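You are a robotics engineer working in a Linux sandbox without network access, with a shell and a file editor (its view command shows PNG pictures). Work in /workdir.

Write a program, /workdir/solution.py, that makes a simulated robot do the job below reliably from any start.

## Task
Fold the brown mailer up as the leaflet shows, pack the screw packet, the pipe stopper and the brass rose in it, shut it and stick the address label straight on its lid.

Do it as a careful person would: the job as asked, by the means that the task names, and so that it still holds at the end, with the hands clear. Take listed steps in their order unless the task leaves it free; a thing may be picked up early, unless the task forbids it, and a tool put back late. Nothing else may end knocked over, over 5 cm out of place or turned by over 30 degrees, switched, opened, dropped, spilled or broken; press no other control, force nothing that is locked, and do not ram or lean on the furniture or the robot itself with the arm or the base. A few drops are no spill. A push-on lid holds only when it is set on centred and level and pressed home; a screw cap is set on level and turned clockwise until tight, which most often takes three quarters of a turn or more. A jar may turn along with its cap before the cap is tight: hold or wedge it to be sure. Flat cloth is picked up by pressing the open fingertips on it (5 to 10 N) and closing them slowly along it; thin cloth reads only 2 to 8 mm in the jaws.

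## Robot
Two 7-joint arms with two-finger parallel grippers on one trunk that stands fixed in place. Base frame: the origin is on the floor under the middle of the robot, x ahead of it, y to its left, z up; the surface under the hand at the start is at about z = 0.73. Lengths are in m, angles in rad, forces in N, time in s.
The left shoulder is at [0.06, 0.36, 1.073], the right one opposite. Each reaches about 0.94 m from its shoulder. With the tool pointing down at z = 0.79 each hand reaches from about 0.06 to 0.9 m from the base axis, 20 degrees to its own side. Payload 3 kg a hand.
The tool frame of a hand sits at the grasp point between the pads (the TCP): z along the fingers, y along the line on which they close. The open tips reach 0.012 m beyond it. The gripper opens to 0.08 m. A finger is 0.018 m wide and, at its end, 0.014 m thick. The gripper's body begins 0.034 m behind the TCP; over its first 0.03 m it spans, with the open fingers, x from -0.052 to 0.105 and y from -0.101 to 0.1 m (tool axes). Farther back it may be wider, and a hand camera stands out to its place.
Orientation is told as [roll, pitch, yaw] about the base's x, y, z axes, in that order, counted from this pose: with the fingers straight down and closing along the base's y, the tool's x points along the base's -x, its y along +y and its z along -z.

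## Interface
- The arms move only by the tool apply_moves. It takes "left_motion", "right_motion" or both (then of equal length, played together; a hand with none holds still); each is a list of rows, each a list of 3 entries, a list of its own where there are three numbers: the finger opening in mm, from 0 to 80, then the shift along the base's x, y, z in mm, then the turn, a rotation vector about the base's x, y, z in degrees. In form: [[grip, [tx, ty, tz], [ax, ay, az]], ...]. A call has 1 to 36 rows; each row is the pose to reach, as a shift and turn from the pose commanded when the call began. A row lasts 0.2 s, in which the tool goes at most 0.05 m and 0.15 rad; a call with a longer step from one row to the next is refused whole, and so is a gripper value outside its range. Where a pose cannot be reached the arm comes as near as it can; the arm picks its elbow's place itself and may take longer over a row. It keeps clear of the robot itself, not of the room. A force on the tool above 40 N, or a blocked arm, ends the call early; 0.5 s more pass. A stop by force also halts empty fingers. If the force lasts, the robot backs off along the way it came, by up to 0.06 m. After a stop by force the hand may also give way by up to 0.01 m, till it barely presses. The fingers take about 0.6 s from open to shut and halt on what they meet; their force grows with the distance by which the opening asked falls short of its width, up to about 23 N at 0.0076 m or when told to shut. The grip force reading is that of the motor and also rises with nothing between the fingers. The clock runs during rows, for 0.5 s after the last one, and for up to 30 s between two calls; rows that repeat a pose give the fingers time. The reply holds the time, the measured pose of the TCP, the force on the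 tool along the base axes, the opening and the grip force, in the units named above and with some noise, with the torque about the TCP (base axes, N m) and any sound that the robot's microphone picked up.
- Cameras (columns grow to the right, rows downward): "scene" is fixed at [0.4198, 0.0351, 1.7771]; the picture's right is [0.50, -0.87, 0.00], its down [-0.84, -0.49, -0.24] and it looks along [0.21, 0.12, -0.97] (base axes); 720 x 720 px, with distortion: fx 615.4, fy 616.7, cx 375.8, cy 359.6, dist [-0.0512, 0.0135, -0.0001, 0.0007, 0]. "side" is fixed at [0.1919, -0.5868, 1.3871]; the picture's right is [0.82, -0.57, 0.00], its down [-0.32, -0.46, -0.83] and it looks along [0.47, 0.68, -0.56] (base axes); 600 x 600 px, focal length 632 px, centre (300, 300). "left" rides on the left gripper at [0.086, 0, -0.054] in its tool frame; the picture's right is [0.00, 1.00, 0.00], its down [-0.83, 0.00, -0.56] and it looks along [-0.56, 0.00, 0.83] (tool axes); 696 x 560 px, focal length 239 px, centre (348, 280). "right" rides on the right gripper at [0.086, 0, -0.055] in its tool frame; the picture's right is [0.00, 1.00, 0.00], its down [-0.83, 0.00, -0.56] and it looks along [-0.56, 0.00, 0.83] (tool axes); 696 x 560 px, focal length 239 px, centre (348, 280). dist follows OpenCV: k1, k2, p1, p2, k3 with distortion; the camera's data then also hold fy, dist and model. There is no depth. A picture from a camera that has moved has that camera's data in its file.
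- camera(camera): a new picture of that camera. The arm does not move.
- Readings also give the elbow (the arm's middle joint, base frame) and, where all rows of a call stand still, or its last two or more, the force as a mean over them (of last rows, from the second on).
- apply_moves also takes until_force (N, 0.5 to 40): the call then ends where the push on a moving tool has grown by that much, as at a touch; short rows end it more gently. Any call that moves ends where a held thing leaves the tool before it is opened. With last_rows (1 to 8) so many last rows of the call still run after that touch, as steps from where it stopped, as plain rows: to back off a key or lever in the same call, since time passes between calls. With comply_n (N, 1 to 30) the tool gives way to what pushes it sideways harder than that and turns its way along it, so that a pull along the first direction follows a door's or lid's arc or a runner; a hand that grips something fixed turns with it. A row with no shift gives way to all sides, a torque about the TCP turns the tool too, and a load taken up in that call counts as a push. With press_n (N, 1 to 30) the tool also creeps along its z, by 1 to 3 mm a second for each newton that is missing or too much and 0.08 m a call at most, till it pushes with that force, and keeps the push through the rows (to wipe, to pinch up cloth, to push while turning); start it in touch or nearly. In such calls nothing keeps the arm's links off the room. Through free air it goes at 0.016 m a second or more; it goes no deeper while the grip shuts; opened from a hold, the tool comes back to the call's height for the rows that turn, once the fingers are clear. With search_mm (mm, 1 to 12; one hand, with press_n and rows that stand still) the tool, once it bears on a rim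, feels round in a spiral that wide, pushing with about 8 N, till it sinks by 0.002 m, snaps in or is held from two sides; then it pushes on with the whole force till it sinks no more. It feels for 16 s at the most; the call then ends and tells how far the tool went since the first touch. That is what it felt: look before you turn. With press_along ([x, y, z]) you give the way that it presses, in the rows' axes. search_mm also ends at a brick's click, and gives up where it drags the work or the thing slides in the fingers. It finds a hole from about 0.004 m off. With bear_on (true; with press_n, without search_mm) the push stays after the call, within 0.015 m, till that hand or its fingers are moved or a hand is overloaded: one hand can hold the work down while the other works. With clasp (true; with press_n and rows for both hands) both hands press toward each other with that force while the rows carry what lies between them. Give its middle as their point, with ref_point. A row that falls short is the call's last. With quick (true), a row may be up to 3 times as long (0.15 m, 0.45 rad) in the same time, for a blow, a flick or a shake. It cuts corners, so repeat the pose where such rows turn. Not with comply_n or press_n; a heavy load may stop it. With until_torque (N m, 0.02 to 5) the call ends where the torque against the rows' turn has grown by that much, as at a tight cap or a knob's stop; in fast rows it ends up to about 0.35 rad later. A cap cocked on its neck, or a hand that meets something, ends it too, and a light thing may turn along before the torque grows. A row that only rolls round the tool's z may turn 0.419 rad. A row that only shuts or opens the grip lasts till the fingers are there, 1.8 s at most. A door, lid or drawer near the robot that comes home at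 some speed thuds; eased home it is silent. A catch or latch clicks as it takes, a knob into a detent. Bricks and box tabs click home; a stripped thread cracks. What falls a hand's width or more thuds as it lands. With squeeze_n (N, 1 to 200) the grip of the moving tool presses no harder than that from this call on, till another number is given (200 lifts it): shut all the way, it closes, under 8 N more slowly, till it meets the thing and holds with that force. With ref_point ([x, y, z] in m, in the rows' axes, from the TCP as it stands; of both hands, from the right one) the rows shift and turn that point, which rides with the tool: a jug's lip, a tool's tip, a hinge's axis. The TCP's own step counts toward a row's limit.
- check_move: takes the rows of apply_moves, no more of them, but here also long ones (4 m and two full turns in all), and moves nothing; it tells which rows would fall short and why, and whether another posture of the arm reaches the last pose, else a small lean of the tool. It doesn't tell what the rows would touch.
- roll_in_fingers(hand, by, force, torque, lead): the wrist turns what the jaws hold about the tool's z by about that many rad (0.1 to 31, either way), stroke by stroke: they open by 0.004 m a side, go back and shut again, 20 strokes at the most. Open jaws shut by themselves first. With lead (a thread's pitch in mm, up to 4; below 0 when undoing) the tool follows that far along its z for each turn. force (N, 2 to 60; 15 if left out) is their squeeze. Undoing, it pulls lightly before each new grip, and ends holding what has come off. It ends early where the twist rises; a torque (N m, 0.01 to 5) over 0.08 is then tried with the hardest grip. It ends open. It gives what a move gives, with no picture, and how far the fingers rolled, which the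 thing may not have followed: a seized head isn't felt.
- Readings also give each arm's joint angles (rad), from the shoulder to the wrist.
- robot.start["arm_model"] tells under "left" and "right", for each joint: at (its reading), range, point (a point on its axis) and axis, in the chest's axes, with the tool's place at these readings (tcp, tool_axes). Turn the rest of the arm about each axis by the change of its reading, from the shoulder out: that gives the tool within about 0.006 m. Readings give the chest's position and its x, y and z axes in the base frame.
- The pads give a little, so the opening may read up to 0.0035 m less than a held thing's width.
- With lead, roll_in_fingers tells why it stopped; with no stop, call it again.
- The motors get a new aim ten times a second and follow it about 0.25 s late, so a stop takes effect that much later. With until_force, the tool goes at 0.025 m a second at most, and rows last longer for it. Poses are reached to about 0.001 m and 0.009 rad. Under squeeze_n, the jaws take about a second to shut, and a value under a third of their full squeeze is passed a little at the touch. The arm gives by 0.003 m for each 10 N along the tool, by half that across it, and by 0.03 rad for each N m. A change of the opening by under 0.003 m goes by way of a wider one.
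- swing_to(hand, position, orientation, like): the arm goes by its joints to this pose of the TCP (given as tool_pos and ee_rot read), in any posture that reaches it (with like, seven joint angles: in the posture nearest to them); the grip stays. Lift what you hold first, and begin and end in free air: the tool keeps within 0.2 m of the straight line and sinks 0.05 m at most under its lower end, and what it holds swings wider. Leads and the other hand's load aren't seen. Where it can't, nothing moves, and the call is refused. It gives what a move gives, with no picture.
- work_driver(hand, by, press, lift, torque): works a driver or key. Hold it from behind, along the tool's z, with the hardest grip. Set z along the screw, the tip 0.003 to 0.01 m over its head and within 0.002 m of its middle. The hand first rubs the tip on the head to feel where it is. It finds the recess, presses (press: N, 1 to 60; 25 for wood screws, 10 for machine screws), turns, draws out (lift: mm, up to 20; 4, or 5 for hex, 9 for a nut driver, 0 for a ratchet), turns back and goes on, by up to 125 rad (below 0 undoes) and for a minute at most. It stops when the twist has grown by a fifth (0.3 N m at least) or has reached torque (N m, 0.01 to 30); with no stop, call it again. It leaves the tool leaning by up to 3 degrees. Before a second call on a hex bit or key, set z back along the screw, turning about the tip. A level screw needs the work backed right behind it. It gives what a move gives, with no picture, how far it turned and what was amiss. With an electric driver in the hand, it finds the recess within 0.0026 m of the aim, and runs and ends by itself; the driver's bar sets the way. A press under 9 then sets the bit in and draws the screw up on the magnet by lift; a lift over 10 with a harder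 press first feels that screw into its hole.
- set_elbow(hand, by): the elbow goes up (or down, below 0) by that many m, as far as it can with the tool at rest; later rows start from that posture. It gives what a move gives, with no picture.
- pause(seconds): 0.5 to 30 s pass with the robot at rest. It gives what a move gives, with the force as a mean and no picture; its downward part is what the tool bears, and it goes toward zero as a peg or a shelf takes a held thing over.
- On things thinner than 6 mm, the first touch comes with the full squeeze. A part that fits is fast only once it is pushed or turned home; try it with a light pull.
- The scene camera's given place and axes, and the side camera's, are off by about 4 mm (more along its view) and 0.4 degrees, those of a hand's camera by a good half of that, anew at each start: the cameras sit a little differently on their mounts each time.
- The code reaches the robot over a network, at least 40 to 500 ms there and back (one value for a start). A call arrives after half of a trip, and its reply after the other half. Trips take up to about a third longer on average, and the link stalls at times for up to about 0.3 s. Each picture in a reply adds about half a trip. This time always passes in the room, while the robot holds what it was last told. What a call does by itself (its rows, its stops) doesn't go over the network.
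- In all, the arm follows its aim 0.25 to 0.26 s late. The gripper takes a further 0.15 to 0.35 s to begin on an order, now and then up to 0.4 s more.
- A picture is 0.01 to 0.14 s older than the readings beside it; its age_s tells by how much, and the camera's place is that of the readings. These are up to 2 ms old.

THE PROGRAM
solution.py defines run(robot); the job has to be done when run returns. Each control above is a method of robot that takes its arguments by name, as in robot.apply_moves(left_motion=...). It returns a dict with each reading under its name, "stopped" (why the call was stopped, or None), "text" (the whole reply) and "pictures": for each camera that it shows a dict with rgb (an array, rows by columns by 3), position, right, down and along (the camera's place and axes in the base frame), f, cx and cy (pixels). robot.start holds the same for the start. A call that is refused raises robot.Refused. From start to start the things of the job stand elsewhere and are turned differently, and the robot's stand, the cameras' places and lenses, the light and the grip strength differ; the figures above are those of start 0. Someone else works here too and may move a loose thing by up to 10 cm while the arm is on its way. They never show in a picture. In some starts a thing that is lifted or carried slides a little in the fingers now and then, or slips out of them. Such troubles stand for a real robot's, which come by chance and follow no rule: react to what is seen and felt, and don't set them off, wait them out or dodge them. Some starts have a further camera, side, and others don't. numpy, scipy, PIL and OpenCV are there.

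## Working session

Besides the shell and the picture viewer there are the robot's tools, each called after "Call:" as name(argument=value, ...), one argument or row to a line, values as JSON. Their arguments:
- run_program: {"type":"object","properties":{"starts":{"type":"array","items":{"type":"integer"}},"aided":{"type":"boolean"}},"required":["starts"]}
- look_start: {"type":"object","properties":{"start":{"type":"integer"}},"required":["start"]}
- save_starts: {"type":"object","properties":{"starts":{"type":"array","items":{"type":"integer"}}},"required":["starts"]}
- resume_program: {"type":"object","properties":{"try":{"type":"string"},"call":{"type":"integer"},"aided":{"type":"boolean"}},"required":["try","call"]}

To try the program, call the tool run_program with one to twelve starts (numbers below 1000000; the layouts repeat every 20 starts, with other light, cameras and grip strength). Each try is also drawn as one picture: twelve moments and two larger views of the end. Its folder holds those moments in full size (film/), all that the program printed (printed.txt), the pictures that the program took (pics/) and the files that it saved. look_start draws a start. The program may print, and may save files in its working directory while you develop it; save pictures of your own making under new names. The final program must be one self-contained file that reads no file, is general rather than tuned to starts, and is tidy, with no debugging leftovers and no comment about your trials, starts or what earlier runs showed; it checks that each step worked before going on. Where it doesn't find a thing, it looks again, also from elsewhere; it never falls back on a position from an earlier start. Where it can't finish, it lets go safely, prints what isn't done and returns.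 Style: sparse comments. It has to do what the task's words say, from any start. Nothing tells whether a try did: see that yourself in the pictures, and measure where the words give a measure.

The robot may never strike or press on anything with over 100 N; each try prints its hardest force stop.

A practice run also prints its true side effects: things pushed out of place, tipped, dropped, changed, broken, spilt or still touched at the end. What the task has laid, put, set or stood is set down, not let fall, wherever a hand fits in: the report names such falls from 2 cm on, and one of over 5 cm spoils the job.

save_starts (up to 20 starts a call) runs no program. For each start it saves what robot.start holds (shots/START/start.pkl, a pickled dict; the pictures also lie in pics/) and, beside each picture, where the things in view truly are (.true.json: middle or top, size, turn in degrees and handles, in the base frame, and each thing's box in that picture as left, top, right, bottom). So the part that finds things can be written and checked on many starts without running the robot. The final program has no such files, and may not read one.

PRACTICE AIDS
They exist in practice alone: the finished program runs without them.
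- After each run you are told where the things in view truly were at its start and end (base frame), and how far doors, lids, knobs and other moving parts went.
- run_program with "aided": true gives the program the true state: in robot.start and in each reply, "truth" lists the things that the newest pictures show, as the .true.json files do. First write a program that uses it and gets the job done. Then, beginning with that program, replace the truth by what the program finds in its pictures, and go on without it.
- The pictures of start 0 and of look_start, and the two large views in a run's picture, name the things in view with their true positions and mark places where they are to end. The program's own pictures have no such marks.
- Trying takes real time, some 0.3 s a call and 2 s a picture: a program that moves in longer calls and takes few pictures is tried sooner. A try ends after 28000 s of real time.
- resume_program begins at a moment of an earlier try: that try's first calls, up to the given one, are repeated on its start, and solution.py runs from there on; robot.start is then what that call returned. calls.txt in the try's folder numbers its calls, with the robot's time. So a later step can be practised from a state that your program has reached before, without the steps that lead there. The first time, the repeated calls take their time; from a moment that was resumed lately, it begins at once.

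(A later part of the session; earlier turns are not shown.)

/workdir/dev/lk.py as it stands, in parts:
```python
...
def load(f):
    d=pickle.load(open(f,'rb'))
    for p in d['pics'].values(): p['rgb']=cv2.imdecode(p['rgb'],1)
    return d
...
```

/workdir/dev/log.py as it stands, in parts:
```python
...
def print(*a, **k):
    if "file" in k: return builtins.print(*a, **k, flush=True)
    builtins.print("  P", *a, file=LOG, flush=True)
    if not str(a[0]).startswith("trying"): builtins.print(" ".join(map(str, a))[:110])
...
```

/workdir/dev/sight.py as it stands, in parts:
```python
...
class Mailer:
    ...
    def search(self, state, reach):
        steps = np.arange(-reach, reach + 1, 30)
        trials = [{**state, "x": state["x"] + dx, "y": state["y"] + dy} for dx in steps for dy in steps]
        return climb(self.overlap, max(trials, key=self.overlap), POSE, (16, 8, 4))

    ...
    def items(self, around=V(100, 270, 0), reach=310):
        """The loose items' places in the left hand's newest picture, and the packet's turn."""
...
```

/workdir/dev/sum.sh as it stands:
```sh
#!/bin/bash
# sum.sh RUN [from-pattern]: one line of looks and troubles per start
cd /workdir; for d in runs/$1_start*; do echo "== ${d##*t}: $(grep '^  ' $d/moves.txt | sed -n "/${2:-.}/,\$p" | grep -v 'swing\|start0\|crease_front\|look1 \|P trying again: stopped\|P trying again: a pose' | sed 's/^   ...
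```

View /workdir/dev/a.png

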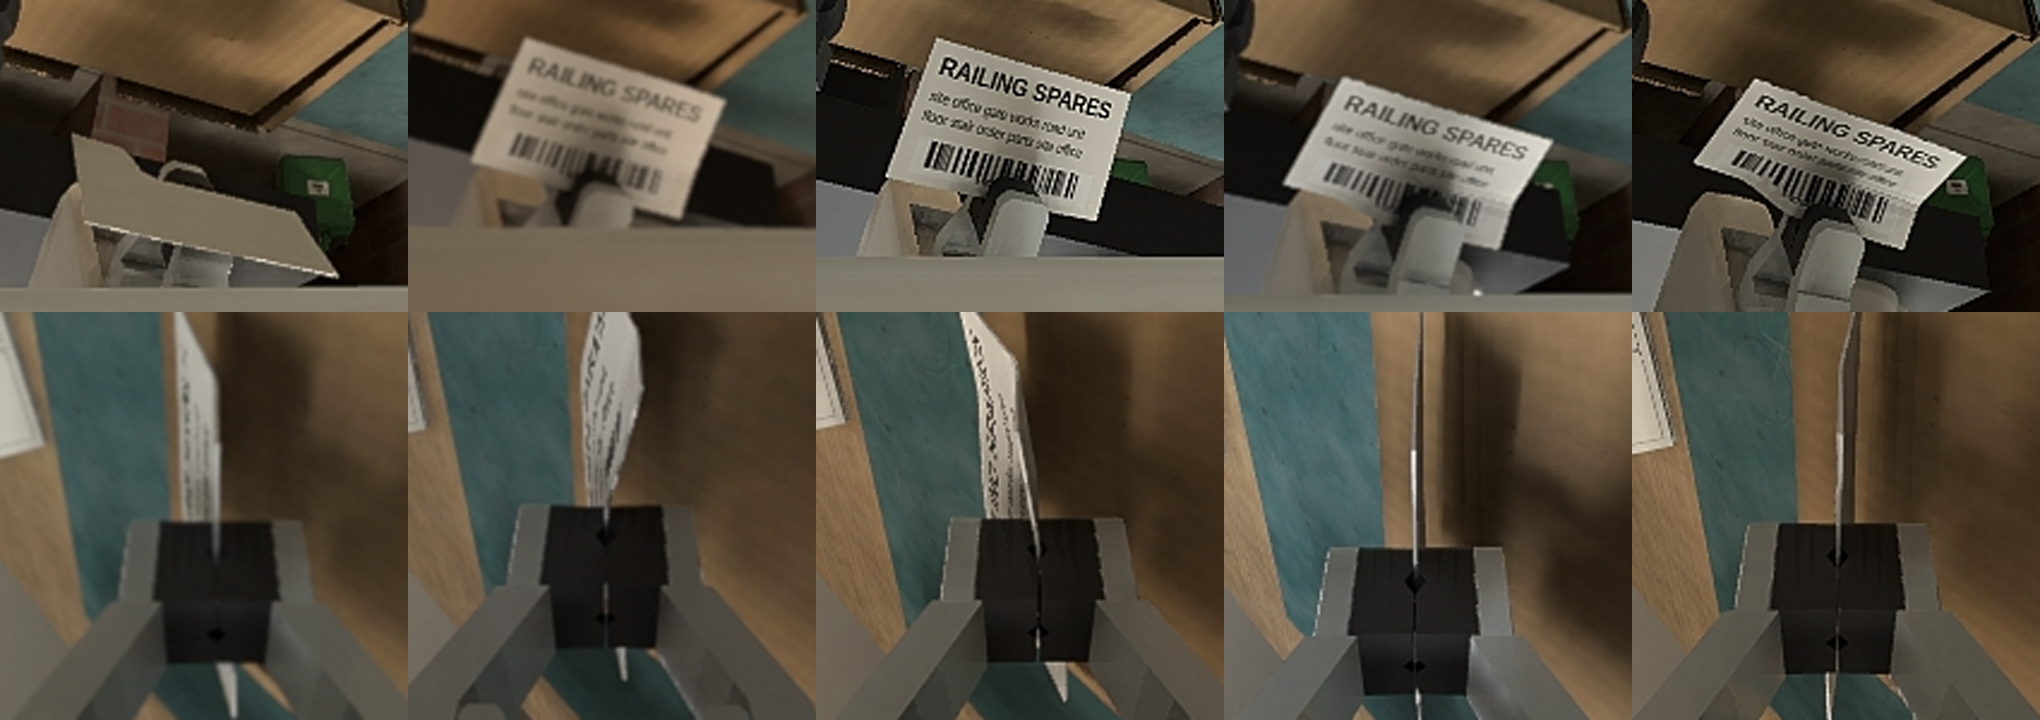

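```bash
cd /workdir; for s in 61 73 77 63 62; do echo == $s; grep -A14 -m1 '^lean_front' runs/082_start$s/moves.txt | grep -v '^  \|back_out\|park' | sed 's/ e1[^|]*//; s/ c0//; s/ w[0-9]*//g' | cut -c1-170 | head -5; done; for s in 42 48 57 59 53; do echo == $s; grep '^fold_ear:' runs/081_start$s/moves.txt | sed -n 5,7p | sed 's/ e1[^|]*//; s/ c0//; s/ w[0-9]*//g' | cut -c1-170; done; diff <(sed -n '/^EAR_WAY/,/^def crease_inner/p' dev/old/steps081.py) <(sed -n '/^EAR_WAY/,/^def crease_inner/p' dev/steps.py); bash dev/sum.sh 081 W 6
```

```text
== 61
lean_front:828 t221 |L [-30.4,64.5,43.4] d[0,2,1] F[0,0,-1]|r [0.9,-161.1,4.6] d[0,-1,-9] F[-1,-2,28]
lean_front:829 t223 |L [-40.6,66.2,80.9] d[1,0,-1] F[1,1,-1]|r [0.9,-161.1,4.6] d[0,-1,-9] F[-1,-3,27]
fold_ear:818 t226 |L [-88.7,117.2,8.1] d[1,1,2] F[0,0,0]|r [1.0,-160.9,4.8] d[0,-1,-10] F[-3,-2,28]
fold_ear:819 t232 |L [-13.2,99.9,27.9] d[0,-6,-2] F[-3,24,8]|r [2.2,-164.4,4.6] d[-2,2,-9] F[2,-11,28]
fold_ear:820 t233 |L [-8.0,96.0,28.5] d[0,0,0] F[-1,1,2]|r [2.4,-167.3,5.1] d[0,0,0] F[0,0,0] stopped in row 4 (left hand): the force on the tool passed its limit at 43 N
== 73
lean_front:828 t231 |L [-31.6,65.6,45.4] d[2,0,-1] F[0,0,0]|r [0.8,-160.4,4.6] d[-1,-2,-9] F[-1,-2,26]
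lean_front:829 t233 |L [-40.0,66.7,79.4] d[0,-1,1] F[1,0,-1]|r [0.8,-160.3,4.6] d[-1,-2,-9] F[-1,-1,25]
fold_ear:818 t236 |L [-86.7,120.1,10.4] d[-1,-2,0] F[0,0,0]|r [0.8,-160.3,4.6] d[-1,-2,-9] F[-1,0,26]
fold_ear:819 t241 |L [-12.9,100.5,27.0] d[0,-7,-1] F[-4,23,7]|r [2.1,-163.4,4.4] d[-3,1,-8] F[1,-7,26]
fold_ear:820 t242 |L [-7.3,95.9,29.4] d[0,1,0] F[0,-1,-1]|r [2.9,-167.2,4.7] d[0,0,0] F[2,-1,1] stopped in row 4 (left hand): the force on the tool passed its limit at 44
== 77
lean_front:828 t214 |L [-30.6,66.8,45.1] d[1,-1,-1] F[0,0,0]|r [0.1,-160.4,4.6] d[0,-1,-9] F[0,-3,28]
lean_front:829 t216 |L [-40.8,65.8,80.7] d[1,0,-1] F[-1,0,-1]|r [0.1,-160.4,4.6] d[0,-1,-9] F[-2,-1,27]
fold_ear:818 t219 |L [-88.6,119.1,10.4] d[0,-1,0] F[-1,0,0]|r [0.2,-160.4,4.6] d[0,-1,-9] F[1,0,28]
fold_ear:819 t224 |L [-12.6,100.3,28.0] d[0,-6,-2] F[-4,22,8]|r [1.1,-162.9,4.6] d[-1,1,-9] F[1,-7,27]
fold_ear:820 t226 |L [-6.5,95.4,28.5] d[0,0,0] F[-1,1,1]|r [2.2,-167.7,5.0] d[0,1,-1] F[1,-2,4] stopped in row 5 (left hand): the force on the tool passed its limit at 43
== 63
lean_front:828 t221 |L [-31.2,66.1,44.0] d[1,0,0] F[0,0,0]|r [1.3,-161.1,4.6] d[-1,-1,-9] F[0,-2,27]
lean_front:829 t223 |L [-41.2,67.0,80.4] d[1,-1,0] F[1,-1,0]|r [1.3,-161.1,4.6] d[-1,-1,-9] F[0,-1,26]
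fold_ear:818 t226 |L [-89.2,119.5,10.6] d[1,-1,-1] F[1,0,0]|r [1.3,-161.1,4.6] d[-1,-1,-9] F[1,0,24]
fold_ear:819 t231 |L [-13.7,94.2,26.7] d[1,0,-1] F[0,1,0]|r [1.6,-161.1,4.6] d[-1,-1,-9] F[-1,-1,26]
fold_ear:820 t234 |L [-30.1,64.5,26.5] d[0,-1,0] F[0,1,0]|r [1.6,-161.0,4.6] d[-1,-1,-9] F[-1,-1,26]
== 62
lean_front:828 t211 |L [-30.8,65.8,43.7] d[1,0,0] F[0,0,0]|r [-0.1,-160.6,4.6] d[0,-2,-8] F[0,-1,24]
lean_front:829 t213 |L [-40.2,66.1,79.8] d[0,0,0] F[0,-1,0]|r [-0.0,-160.6,4.6] d[0,-2,-8] F[-1,-1,23]
fold_ear:818 t216 |L [-90.1,118.2,10.5] d[2,0,0] F[0,1,0]|r [-0.0,-160.6,4.6] d[0,-2,-8] F[-1,0,24]
fold_ear:819 t221 |L [-13.1,94.1,26.5] d[0,0,0] F[0,1,0]|r [0.2,-160.8,4.6] d[-1,-2,-8] F[-1,0,23]
fold_ear:820 t224 |L [-29.8,64.1,26.5] d[0,0,0] F[1,1,1]|r [0.1,-160.8,4.6] d[0,-2,-8] F[-1,-2,24]
== 42
fold_ear:414 t182 |L [-81.1,116.7,10.9] d[-1,2,-1] F[-1,-1,0]|r [-0.0,-161.1,4.9] d[0,-1,-9] F[-2,0,21]
fold_ear:415 t188 |L [-12.2,93.2,26.2] d[-1,1,0] F[1,1,2]|r [0.4,-161.1,4.9] d[-1,-1,-9] F[-2,-1,22]
fold_ear:416 t192 |L [-29.2,63.3,26.2] d[-1,1,0] F[1,0,0]|r [0.4,-161.0,4.9] d[-1,-1,-9] F[-1,-1,22]
== 48
fold_ear:414 t193 |L [-80.8,118.4,9.6] d[1,0,0] F[0,0,0]|r [-1.0,-160.5,4.5] d[1,-2,-8] F[1,-2,30]
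fold_ear:415 t198 |L [-13.2,94.5,25.8] d[0,-1,0] F[0,1,0]|r [-0.9,-160.3,4.5] d[1,-3,-8] F[0,-3,30]
fold_ear:416 t201 |L [-29.4,65.3,26.0] d[0,-1,0] F[0,0,1]|r [-1.0,-160.2,4.5] d[1,-3,-8] F[0,-1,30]
== 57
fold_ear:414 t183 |L [-79.8,117.6,8.8] d[-1,1,1] F[0,0,1]|r [0.3,-160.9,4.5] d[-1,-1,-9] F[-1,-1,26]
fold_ear:415 t188 |L [-11.1,99.5,27.2] d[-2,-6,-1] F[-3,22,7]|r [1.3,-164.5,4.7] d[-2,2,-9] F[1,-8,24]
fold_ear:416 t189 |L [-6.8,92.8,27.2] d[0,0,0] F[1,0,0]|r [1.3,-168.7,4.9] d[0,0,0] F[0,-1,1] stops so far: 1, the hardest at 43 N stopped in row 5 (left hand): the force
== 59
fold_ear:414 t234 |L [-78.8,119.9,10.1] d[-2,-2,0] F[0,1,0]|r [1.8,-160.2,4.6] d[-1,-2,-10] F[-1,1,26]
fold_ear:415 t240 |L [-12.5,94.4,26.3] d[0,-1,0] F[1,1,0]|r [1.9,-160.4,4.6] d[-2,-2,-10] F[0,0,24]
fold_ear:416 t244 |L [-30.0,63.7,26.1] d[0,0,0] F[1,0,1]|r [1.8,-160.4,4.6] d[-1,-2,-10] F[0,0,25]
== 53
fold_ear:414 t193 |L [-80.1,120.0,10.9] d[-3,-2,-1] F[0,0,0]|r [0.2,-160.3,4.6] d[0,-3,-8] F[-1,-2,25]
fold_ear:415 t199 |L [-13.4,94.4,26.8] d[0,0,-1] F[0,1,1]|r [0.3,-160.3,4.7] d[0,-3,-8] F[0,0,24]
fold_ear:416 t202 |L [-29.6,64.1,26.5] d[0,0,0] F[0,1,0]|r [0.2,-160.3,4.7] d[0,-3,-8] F[0,-1,23]
39a40,46
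> def lean_front(A, h):
>     """Tips the front wall outward, so that the corner of its ear cannot dig into the floor."""
>     v = 66 * SIDE[h]
>     A.go({h: [(V(-15, 125 * SIDE[h], 95), ori(0, -7), 0), V(-30, v, 85), V(-30, v, 44)]}, step=25)
>     A.go({h: [V(-60, v, 42), V(-60, v, 42), V(-40, v, 48), V(-40, v, 80)]}, step=12)
> 
> 
54,56c61,66
<     for end, name in ((1, "back"), (-1, "front")):
<         if M.angle[f"{h} {name} ear"] < EAR_IN:
<             fold_ear(A, h, end, M.angle[name + " wall"])
---
>     if M.angle[h + " back ear"] < EAR_IN:
>         fold_ear(A, h, 1, M.angle["back wall"])
>     if M.angle[h + " front ear"] < EAR_IN:
>         if M.angle["front wall"] > 79:
>             lean_front(A, h)
>         fold_ear(A, h, -1, min(M.angle["front wall"], 76))
== 41: 
== 42: 
== 43: 
== 48: 
== 51: 
== 53: 
== 54: 
== 55: 
== 57: 
== 59: 
```

```bash
cd /workdir; f() { grep '^roll_in\|^lock_side\|^lift_outer\|^square' runs/082_start$1/moves.txt | sed -n "$2" | sed 's/ e1[^|]*//g; s/ c0//; s/stops so far.*N//' | cut -c1-150; }; echo 68; f 68 5,18p; echo 63; f 63 5,19p; echo 75; grep -n 'lock_side right' runs/082_start75/moves.txt | head; grep '^roll_in\|^lock_side' runs/082_start75/moves.txt | sed 's/ e1[^|]*//g; s/ c0//; s/stops so far.*N//' | cut -c1-150 | sed -n 15,24p
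```

```text
68
lock_side:907 t311 |L [-10.8,199.3,129.7] d[1,1,0] F[0,0,0] w62|R [-6.0,-166.6,130.1] d[1,-1,0] F[-1,0,1] w70
lift_outer:873 t350 |L [-7.9,152.4,30.3] d[0,1,0] F[0,1,0] w3|r [-4.6,-167.9,4.6] d[0,-1,-7] F[-1,0,18] w70
lift_outer:876 t356 |L [-6.6,93.4,95.0] d[-1,0,0] F[-1,1,0] w3|r [-4.5,-168.0,4.6] d[0,-1,-7] F[0,-1,18] w70
lift_outer:877 t359 |L [-7.8,132.3,76.3] d[0,2,0] F[-1,0,-1] w62|r [-4.6,-167.8,4.6] d[0,-2,-7] F[0,-1,19] w70
lift_outer:878 t360 |L [-9.0,190.4,125.3] d[-1,0,0] F[1,-1,0] w76|r [-4.6,-167.8,4.6] d[0,-2,-7] F[0,-2,19] w70
roll_in:890 t362 |L [-18.9,207.3,55.3] d[1,1,2] F[0,0,0] w62|r [-4.6,-167.8,4.6] d[0,-2,-7] F[0,-1,19] w70
roll_in:891 t365 |L [-13.2,112.3,59.7] d[-1,1,-2] F[0,1,1] w62|r [-4.6,-167.7,4.7] d[0,-2,-7] F[0,-1,20] w70
roll_in:892 t368 |L [-9.5,63.1,58.9] d[0,1,-1] F[1,1,1] w62|r [-4.6,-167.7,4.7] d[0,-2,-7] F[1,-1,19] w70
roll_in:893 t372 |L [-11.2,68.6,27.9] d[1,1,-1] F[1,0,0] w41|r [-4.7,-167.7,4.7] d[0,-2,-7] F[1,-1,19] w70
roll_in:894 t376 |L [-10.4,80.2,24.2] d[0,1,0] F[-1,-2,2] w19|r [-4.3,-168.6,4.8] d[0,-1,-7] F[0,1,19] w70
lock_side:921 t377 |l [-9.5,80.6,23.5] d[0,1,0] F[0,0,1] w19 |R [-4.9,-169.2,29.0] d[1,1,1] F[-1,0,0] w70
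lock_side:922 t380 |L [-11.7,84.0,23.3] d[0,1,1] F[0,-1,0] w9|r [-4.9,-169.0,29.0] d[1,0,1] F[-1,0,1] w70
lock_side:923 t382 |L [-5.0,84.2,23.1] d[0,1,-1] F[-1,-1,2] w9|r [-4.9,-169.1,29.0] d[1,1,1] F[0,0,0] w70
lock_side:925 t383 |l [-4.9,84.6,23.1] d[0,1,-1] F[0,-1,1] w9 |R [1.9,-180.2,112.0] d[-2,0,-2] F[0,0,0] w70
63
lock_side:907 t332 |L [-9.8,199.6,129.7] d[0,0,0] F[1,-1,0] w62|R [-4.8,-168.1,130.5] d[0,0,0] F[0,0,1] w70
lift_outer:873 t377 |L [-8.2,153.4,30.2] d[0,0,0] F[1,-1,1] w3|r [-3.6,-168.3,4.7] d[-1,0,-7] F[1,-1,20] w70
lift_outer:876 t383 |L [-8.2,94.1,94.8] d[0,0,0] F[0,2,0] w3|r [-3.6,-168.4,4.7] d[-1,0,-7] F[1,-1,20] w70
lift_outer:877 t386 |L [-8.3,134.6,76.2] d[0,0,0] F[0,1,-1] w62|r [-3.6,-168.3,4.7] d[-1,0,-7] F[1,-1,20] w70
lift_outer:878 t388 |L [-8.7,189.3,124.6] d[-1,1,0] F[0,0,0] w76|r [-3.6,-168.2,4.7] d[-1,0,-7] F[0,-2,19] w70
roll_in:890 t390 |L [-18.5,207.7,56.9] d[0,0,1] F[-1,0,1] w62|r [-3.6,-168.2,4.7] d[-1,0,-7] F[-1,-1,23] w70
roll_in:891 t393 |L [-13.4,112.2,58.9] d[-1,1,-1] F[-1,1,0] w62|r [-3.6,-168.1,4.7] d[-1,0,-7] F[0,-1,23] w70
roll_in:892 t396 |L [-9.1,63.8,58.3] d[-1,0,-1] F[0,1,1] w62|r [-3.6,-168.1,4.7] d[-1,0,-7] F[0,-1,23] w70
roll_in:893 t399 |L [-9.3,69.3,27.9] d[-1,0,-1] F[-1,1,0] w43|r [-3.6,-168.1,4.7] d[-1,0,-7] F[0,-2,22] w70
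roll_in:894 t403 |L [-9.3,80.4,24.5] d[-1,1,-1] F[1,-3,0] w20|r [-3.4,-168.6,4.7] d[-1,0,-7] F[-3,-2,21] w70
lock_side:921 t404 |l [-9.2,80.9,24.4] d[-1,1,0] F[0,0,0] w20 |R [-3.5,-168.9,29.6] d[0,0,0] F[0,0,0] w70
lock_side:922 t409 |L [-12.1,84.3,24.4] d[0,1,0] F[-1,0,0] w9|r [-3.3,-168.8,29.7] d[0,0,0] F[1,0,-1] w70
lock_side:923 t410 |L [-6.1,85.4,23.5] d[1,0,-2] F[0,1,4] w9|r [-3.4,-168.8,29.7] d[0,0,0] F[0,0,0] w70
lock_side:925 t411 |l [-6.2,85.5,23.4] d[1,0,-1] F[-1,1,3] w9 |R [-0.1,-181.2,110.4] d[0,1,0] F[0,-1,-1] w70
square_walls:835 t415 |l [-6.7,85.4,23.1] d[2,0,-1] F[-1,0,2] w10 |R [6.4,-112.3,115.4] d[0,0,0] F[1,-1,0] w78
75
192:lock_side right
197:  look17 lock_side right t560 c1
210:  look18 lock_side right t592 c1 riw74
228:  look19 lock_side right t643 c1 row52 riw108
229:lock_side right
234:  look20 lock_side right t664 c1
249:  look21 lock_side right t702 c2 rbe81!89 row89 riw178
lock_side:931 t498 c1 |L [-4.7,85.1,16.4] d[0,0,-9] F[2,5,18] w10|r [-0.6,-167.4,4.5] d[1,-1,-7] F[1,0,18] w49
lock_side:931 t500 c1 |L [-4.8,85.0,15.6] d[0,0,-11] F[-1,9,28] w10|r [-0.6,-167.4,4.5] d[1,-1,-7] F[1,-1,19] w49
lock_side:932 t504 c1 |L [-0.1,201.4,130.3] d[0,-1,0] F[1,0,0] w36|r [-0.7,-167.5,4.6] d[1,-1,-7] F[0,-1,18] w49
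lock_side:936 t506 c1 |l [0.1,201.3,130.2] d[0,-1,0] F[0,0,0] w36 |R [-1.7,-167.3,29.8] d[1,0,0] F[0,0,-1] w50
lock_side right
lock_side:bear t558 c1 |L [-53.1,51.8,26.6] d[1,0,-5] F[0,3,14] w3|r [-11.2,-199.4,130.3] d[1,-1,0] F[0,-1,0] w62
lock_side:bear t560 c1 |L [-53.1,51.8,26.6] d[1,1,-6] F[0,-3,13] w3|r [-11.2,-199.5,130.3] d[1,-1,0] F[-1,-1,0] w62
roll_in:890 t610 c1 |l [-50.8,52.6,26.0] d[1,0,-5] F[0,-3,10] w3 |R [-18.5,-206.4,57.1] d[0,-2,0] F[0,0,0] w62
roll_in:891 t613 c1 |l [-50.7,52.7,26.0] d[1,0,-5] F[-1,0,11] w3 |R [-13.9,-112.8,58.3] d[0,0,-1] F[1,-1,3] w62
roll_in:892 t616 c1 |l [-50.7,52.7,25.9] d[1,0,-5] F[0,-1,11] w3 |R [-10.0,-64.3,57.6] d[0,0,0] F[0,-1,1] w62
```

```bash
cd /workdir; grep '^  look' runs/082_start68/moves.txt | tail -8; python3 - <<'E'
import sys; sys.path.insert(0,'dev'); import lk,cv2,numpy as np
R='runs/082_start%d/look%02d.pkl'
rows=[]
for s,ns in ((68,(9,10,11)),(63,(9,10,11))):
    r=[]
    for n in ns:
        d=lk.load(R%(s,n)); r.append(cv2.resize(d['pics']['left']['rgb'][150:490,150:546,::-1],None,fx=1.7,fy=1.7))
        print(s,n,d['step'],{k[13:]:v['now'] for k,v in d['truth'].items() if 'now' in v})
    rows.append(np.hstack(r))
cv2.imwrite('dev/a.png',np.vstack(rows))
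E
```

```text
  look8 fold_ears right t298 c0 fw87 bw87 rfe90 rbe84
  look9 lock_side left t315 c0
  look10 lock_side left t345 c0 liw74
  look11 lock_side left t414 c0 low48 liw107 d[5,-1,0]
  look12 lock_side left t432 c0
  look13 lock_side left t484 c0 low48 liw107 d[6,0,0]
  look14 lock_side left t501 c0
  look15 lock_side left t557 c0 low48 liw107 d[6,0,0]
68 9 lock_side left {'right inner wall': 0.7, 'right wall top': -0.6, 'right outer wall': -0.0, 'right front ear': 91.1, 'right back ear': 83.2, 'left lid wing': 0.1, 'right lid wing': 1.4, 'left inner wall': 0.8, 'left wall top': -0.8, 'left front ear': 88.8}
68 10 lock_side left {'right inner wall': 0.6, 'right wall top': -0.6, 'right outer wall': -0.0, 'left inner wall': 57.0, 'right front ear': 91.0, 'right back ear': 83.2, 'left lid wing': 0.1, 'left wall top': 15.3, 'left front ear': 88.7, 'left outer wall': 1.0}
68 11 lock_side left {'left lid wing': 0.1, 'right lid wing': 1.4, 'left wall top': 35.1, 'left inner wall': 73.5, 'right inner wall': 0.6, 'left outer wall': 51.9, 'right wall top': -0.6, 'left back ear': 83.3, 'right back ear': 83.1, 'left front ear': 88.8}
63 9 lock_side left {'right inner wall': 0.7, 'right wall top': -0.7, 'right outer wall': -0.0, 'right front ear': 88.1, 'right back ear': 85.2, 'left lid wing': 0.1, 'right lid wing': 1.5, 'left inner wall': 0.7, 'left wall top': -0.7, 'left front ear': 87.6}
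63 10 lock_side left {'right inner wall': 0.7, 'right wall top': -0.6, 'right outer wall': -0.0, 'left inner wall': 56.8, 'right front ear': 88.0, 'right back ear': 85.2, 'left lid wing': 0.1, 'left wall top': 16.1, 'left front ear': 87.6, 'left outer wall': 0.9}
63 11 lock_side left {'left lid wing': 0.1, 'right lid wing': 1.4, 'left wall top': 88.9, 'right inner wall': 0.6, 'right wall top': -0.3, 'left outer wall': 89.5, 'right back ear': 85.1, 'left back ear': 89.4, 'left inner wall': 90.4, 'right front ear': 87.9}
```

View /workdir/dev/a.png

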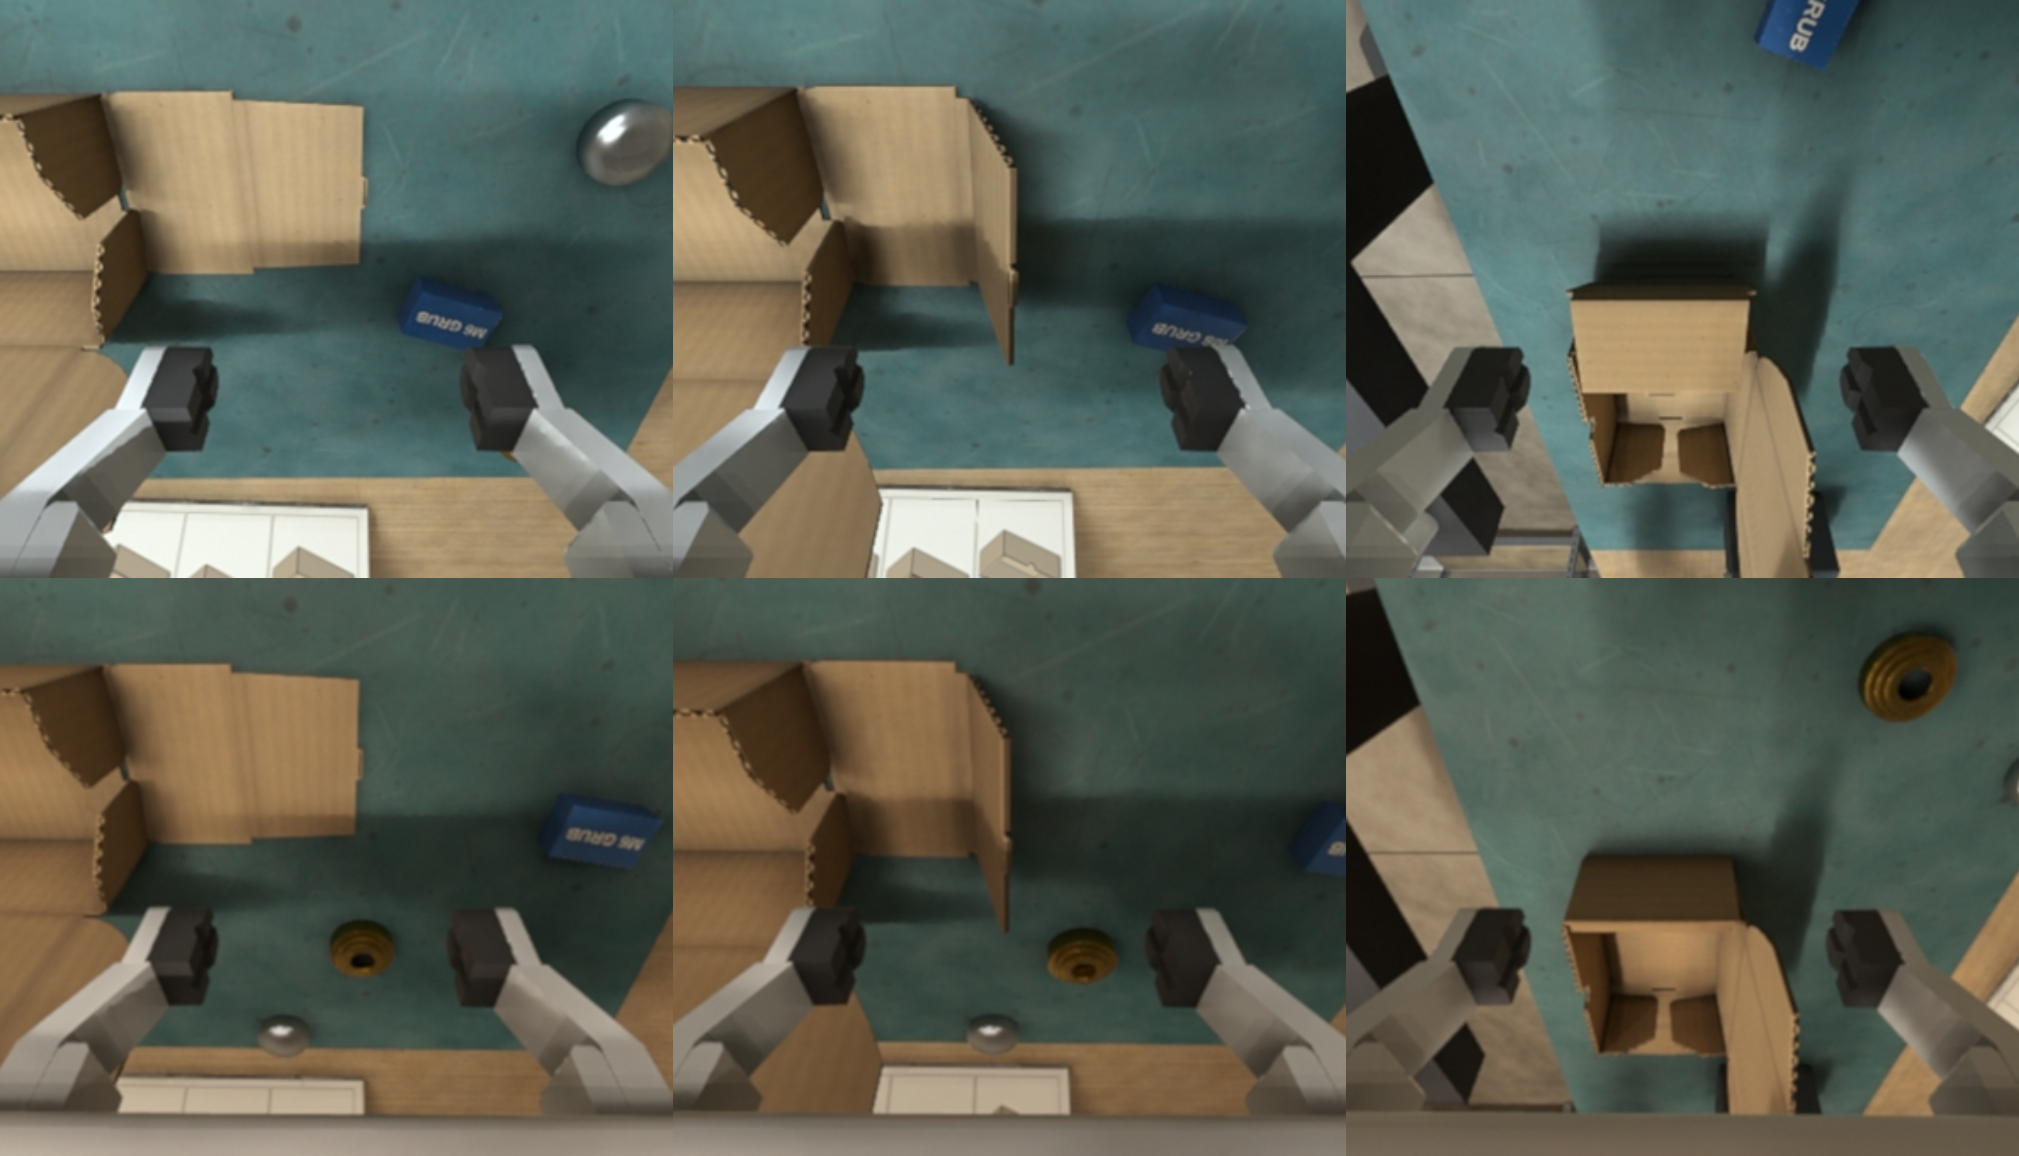

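```bash
cd /workdir; for s in 61 62 63 68 73 74 75 77 79; do echo == $s; grep '^lock_side:\(922\|923\|931\)' runs/082_start$s/moves.txt | python3 -c "
import sys,re
o=''
for l in sys.stdin:
    m=re.search(r':(\d+) t\d+ c(\d) .*\|[LR] \[([^\]]*)\] d\S+ F\[([^\]]*)\] w(\d+)',l)
    if m[1]=='922': o+='\n'
    else: o+=f' [{m[3]}] F{m[4]} w{m[5]} c{m[2]};'
print(o[1:])"; done; grep -h 'mailer \(left\|right\) \(wall top\|inner wall\) turns' runs/082_start68/printed.txt | head -3
```

```text
== 61
 [-4.9,84.2,23.9] F-2,1,7 w9 c0; [-4.0,84.3,20.8] F0,0,12 w10 c1; [-4.5,84.5,16.8] F1,-1,14 w9 c1; [-4.5,84.4,15.7] F2,4,24 w10 c1;
 [-6.4,-85.2,24.3] F-4,0,9 w10 c1; [-5.6,-85.2,21.5] F-3,0,12 w10 c2; [-4.2,-85.0,16.8] F-2,0,14 w10 c2; [-4.1,-85.0,15.6] F-1,-3,18 w10 c2; [-4.0,-84.9,15.5] F-5,-5,30 w10 c2;
== 62
 [-4.7,86.1,24.2] F-1,3,8 w10 c0; [-5.0,85.4,20.1] F-1,1,7 w10 c1; [-4.5,85.4,16.5] F-1,3,13 w10 c1; [-4.4,85.4,15.7] F-3,6,22 w10 c1; [-4.2,85.3,15.7] F-4,7,24 w10 c1;
 [-6.5,-84.1,22.3] F-5,2,2 w9 c1; [-5.5,-84.3,19.0] F-1,-1,7 w9 c1; [-5.2,-84.0,18.2] F-4,-3,18 w9 c1; [-4.6,-84.2,16.6] F-6,-4,21 w10 c2; [-4.8,-83.9,15.6] F-5,-3,24 w10 c2;
== 63
 [-6.1,85.4,23.5] F0,1,4 w9 c0; [-5.6,85.7,19.4] F-2,0,5 w9 c0; [-5.3,85.8,18.3] F0,5,16 w9 c0; [-5.3,85.6,16.4] F-2,5,21 w10 c1; [-5.2,85.4,15.6] F-2,6,25 w10 c1;
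 [-6.6,-85.3,22.8] F-4,-1,4 w10 c1; [-5.6,-85.2,18.9] F0,-1,6 w10 c2; [-5.0,-85.0,16.3] F-4,-1,14 w10 c2; [-5.0,-85.4,15.4] F-2,-3,27 w10 c2;
== 68
 [-5.0,84.2,23.1] F-1,-1,2 w9 c0; [-5.2,84.5,22.7] F-1,4,16 w9 c0; [-5.0,84.7,18.7] F1,2,17 w9 c0; [-4.9,84.7,18.4] F-3,3,24 w9 c0;
 [-4.8,85.7,22.6] F0,0,3 w9 c0; [-4.7,85.3,21.9] F0,3,15 w9 c0; [-4.5,85.3,18.8] F-1,4,20 w9 c0; [-4.4,85.3,18.6] F-3,5,23 w9 c0;
 [-4.7,85.3,22.3] F1,-1,2 w9 c0; [-4.7,85.3,22.3] F-3,4,15 w9 c0; [-4.3,85.3,18.7] F0,2,17 w9 c0; [-4.3,85.4,18.5] F-4,5,22 w9 c0; [-4.0,85.3,18.2] F-4,6,27 w9 c0;
== 73
 [-5.0,84.1,24.5] F-1,0,5 w10 c0; [-4.6,84.3,22.0] F1,-1,14 w10 c1; [-4.6,84.5,17.3] F1,-1,12 w9 c1; [-4.5,84.5,15.8] F1,2,20 w10 c1; [-4.4,84.4,15.6] F-4,5,28 w10 c1;
 [-7.0,-85.4,24.8] F-6,-2,9 w9 c2; [-6.7,-85.2,24.2] F-8,-3,17 w9 c2; [-5.4,-85.2,21.2] F-6,-5,19 w9 c2; [-4.7,-85.2,18.4] F-5,-5,18 w9 c2; [-4.3,-84.9,16.4] F-3,-4,21 w9 c2;
== 74
 [-2.9,83.7,23.3] F-1,0,5 w9 c0; [-3.2,83.9,19.1] F1,1,9 w9 c1; [-3.7,83.7,16.5] F0,3,13 w9 c1; [-3.4,83.9,15.6] F-1,2,22 w9 c1; [-3.3,83.8,15.5] F-3,6,28 w9 c1;
 [-7.2,-84.7,24.7] F-5,1,6 w10 c1; [-5.9,-84.3,20.3] F-2,0,8 w10 c2; [-5.2,-84.6,16.7] F-1,0,13 w10 c2; [-4.9,-84.4,15.9] F-5,-3,19 w10 c2; [-4.6,-84.3,15.6] F-8,-4,28 w10 c2;
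== 75
 [-6.4,85.3,25.2] F0,-1,5 w9 c0; [-5.6,85.7,22.4] F-3,1,13 w10 c1; [-4.7,85.2,18.7] F-2,5,13 w10 c1; [-4.7,85.1,16.4] F2,5,18 w10 c1; [-4.8,85.0,15.6] F-1,9,28 w10 c1;
 [-8.4,-84.4,23.7] F-4,1,4 w9 c1; [-7.3,-84.3,19.9] F-2,-2,10 w9 c1; [-6.7,-84.3,18.7] F-6,-4,18 w10 c1; [-6.4,-84.4,17.3] F-5,-6,23 w9 c1;
 [-8.2,-84.1,23.4] F-7,2,5 w9 c1; [-6.5,-84.0,20.9] F-3,3,9 w9 c1; [-5.7,-84.2,18.4] F-4,0,18 w9 c1; [-5.7,-84.4,16.7] F-4,-5,22 w9 c2; [-5.7,-84.2,16.6] F-3,-3,28 w9 c2;
== 77
 [-4.7,84.6,25.3] F-2,1,9 w9 c0; [-4.9,84.3,22.1] F-1,1,13 w9 c1; [-4.4,84.1,18.1] F2,-1,14 w9 c1; [-4.2,84.5,16.0] F-3,2,18 w9 c1; [-4.1,84.4,15.6] F-2,5,25 w9 c1;
 [-8.4,-84.0,25.6] F-8,-2,11 w10 c1; [-6.5,-84.2,21.7] F-3,-1,14 w10 c2; [-5.8,-83.9,18.5] F-3,-2,15 w10 c2; [-5.2,-84.4,16.3] F-5,-3,21 w10 c2; [-5.0,-84.4,15.8] F-7,-3,23 w10 c2;
== 79
 [-6.4,82.9,24.6] F-2,-1,7 w9 c0; [-5.4,83.4,22.8] F-1,-1,15 w9 c1; [-5.2,83.4,18.6] F0,1,13 w9 c1; [-5.3,83.5,16.6] F0,1,18 w9 c1; [-5.3,83.5,15.7] F-3,3,24 w9 c1;
 [-7.5,-84.7,25.6] F-7,-3,9 w10 c1; [-6.0,-84.6,22.2] F-5,-3,13 w10 c2; [-5.1,-84.7,18.4] F-2,-5,14 w10 c2; [-4.6,-84.6,16.7] F-4,-7,18 w10 c2; [-4.3,-84.7,15.7] F-5,-6,24 w10 c2;
```

```bash
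cd /workdir; grep '^  look' runs/082_start74/moves.txt | grep -n 'pipe' | head -4; python3 - <<'E'
import sys; sys.path.insert(0,'dev'); import lk,cv2,numpy as np,glob
fs=[f for f in sorted(glob.glob('runs/082_start74/look*.pkl')) if 'pipe' in lk.load(f)['step']][:3]
print(fs)
cv2.imwrite('dev/a.png',np.hstack([lk.load(f)['pics']['left']['rgb'][:,:,::-1] for f in fs]))
import pickle,json
for s in range(20):
    T={t['name']:t for c in ('scene','left','side') for f in glob.glob(f'shots/{s}/pics/*{c}.true.json') for t in (lambda j:j if isinstance(j,list) else j.get('things',j))(json.load(open(f)))}
    m=np.array(T['brown mailer']['centre'])
    print(s,np.round(m[:2]*1000),[np.round((np.array(T[n]['centre'])-m)[:2]*1000).astype(int).tolist() for n in ('brass rose','pipe stopper','screw packet') if n in T])
E
grep -n 'lock_side:931' runs/082_start68/moves.txt | head -1; grep -n 'hold_down' runs/082_start68/moves.txt | sed -n 1,40p | awk '{print $1,$2}' | tr '\n' ' ' | cut -c1-600; awk '$0~/39[0-9]\.|40[0-9]\./' runs/082_start68/calls.txt | cut -c1-100 | head -12
```

```text
21:  look23 pack pipe stopper t725 c2
22:  look24 pack pipe stopper t728 c2
23:  look25 pack pipe stopper t747 c2
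24:  look26 pack pipe stopper t752 c2
['runs/082_start74/look23.pkl', 'runs/082_start74/look24.pkl', 'runs/082_start74/look25.pkl']
0 [585. -14.] [[177, 175], [70, 303], [78, 384]]
1 [388. -40.] [[81, 375], [214, 188], [192, 322]]
2 [ 538. -140.] [[148, 344], [241, 272], [75, 355]]
3 [ 435. -121.] [[142, 218], [247, 157], [39, 351]]
4 [538. -40.] [[2, 301], [203, 237], [186, 319]]
5 [491. -40.] [[99, 195], [-42, 304], [168, 170]]
6 [488.  60.] [[122, 272], [54, 349], [112, 187]]
7 [488. -40.] [[107, 292], [13, 344], [217, 350]]
8 [438. -40.] [[211, 340], [-23, 340], [85, 264]]
9 [538. -40.] [[-38, 325], [60, 365], [181, 316]]
10 [488.  10.] [[56, 330], [-67, 313], [265, 305]]
11 [443. -21.] [[163, 315], [88, 315], [249, 210]]
12 [486. -77.] [[257, 281], [29, 306], [104, 212]]
13 [488.  31.] [[19, 341], [164, 278], [123, 190]]
14 [588. -40.] [[248, 293], [242, 148], [146, 302]]
15 [388.  10.] [[75, 364], [240, 182], [271, 299]]
16 [ 538. -140.] [[244, 165], [135, 196], [-36, 243]]
17 [ 488. -140.] [[-69, 245], [200, 227], [-60, 318]]
18 [488. -40.] [[-37, 278], [245, 332], [116, 294]]
19 [588. -90.] [[64, 379], [-45, 250], [125, 208]]
132:lock_side:931 t403 c0 |L [-5.2,84.5,22.7] d[0,1,-6] F[-1,4,16] w9 e1.14 q2.3,-1.5,1.1,1.5 |r [0.5,-167.6,4.6] d[0,0,-8] F[-4,-5,19] w50
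12:hold_down:211 t31 13:hold_down:bear t33 30:hold_down:211 t69 31:hold_down:bear t70 45:hold_down:211 t104 46:hold_down:bear t106 64:hold_down:211 t188 65:hold_down:bear t190 81:hold_down:211 t248 82:hold_down:bear t249 99:hold_down:211 t314 100:hold_down:bear t315 130:hold_down:211 t399 131:hold_down:bear t401 141:hold_down:211 t430 142:hold_down:bear t432 157:hold_down:211 t469 158:hold_down:bear t470 168:hold_down:211 t500 169:hold_down:bear t501 185:hold_down:211 t541 186:hold_down:bear t542 
141 393.3 s apply_moves
142 395.1 s apply_moves
143 396.4 s apply_moves
144 399.4 s apply_moves
145 400.8 s apply_moves
146 402.6 s apply_moves
147 404.2 s apply_moves
148 405.8 s apply_moves
149 409.6 s apply_moves
```

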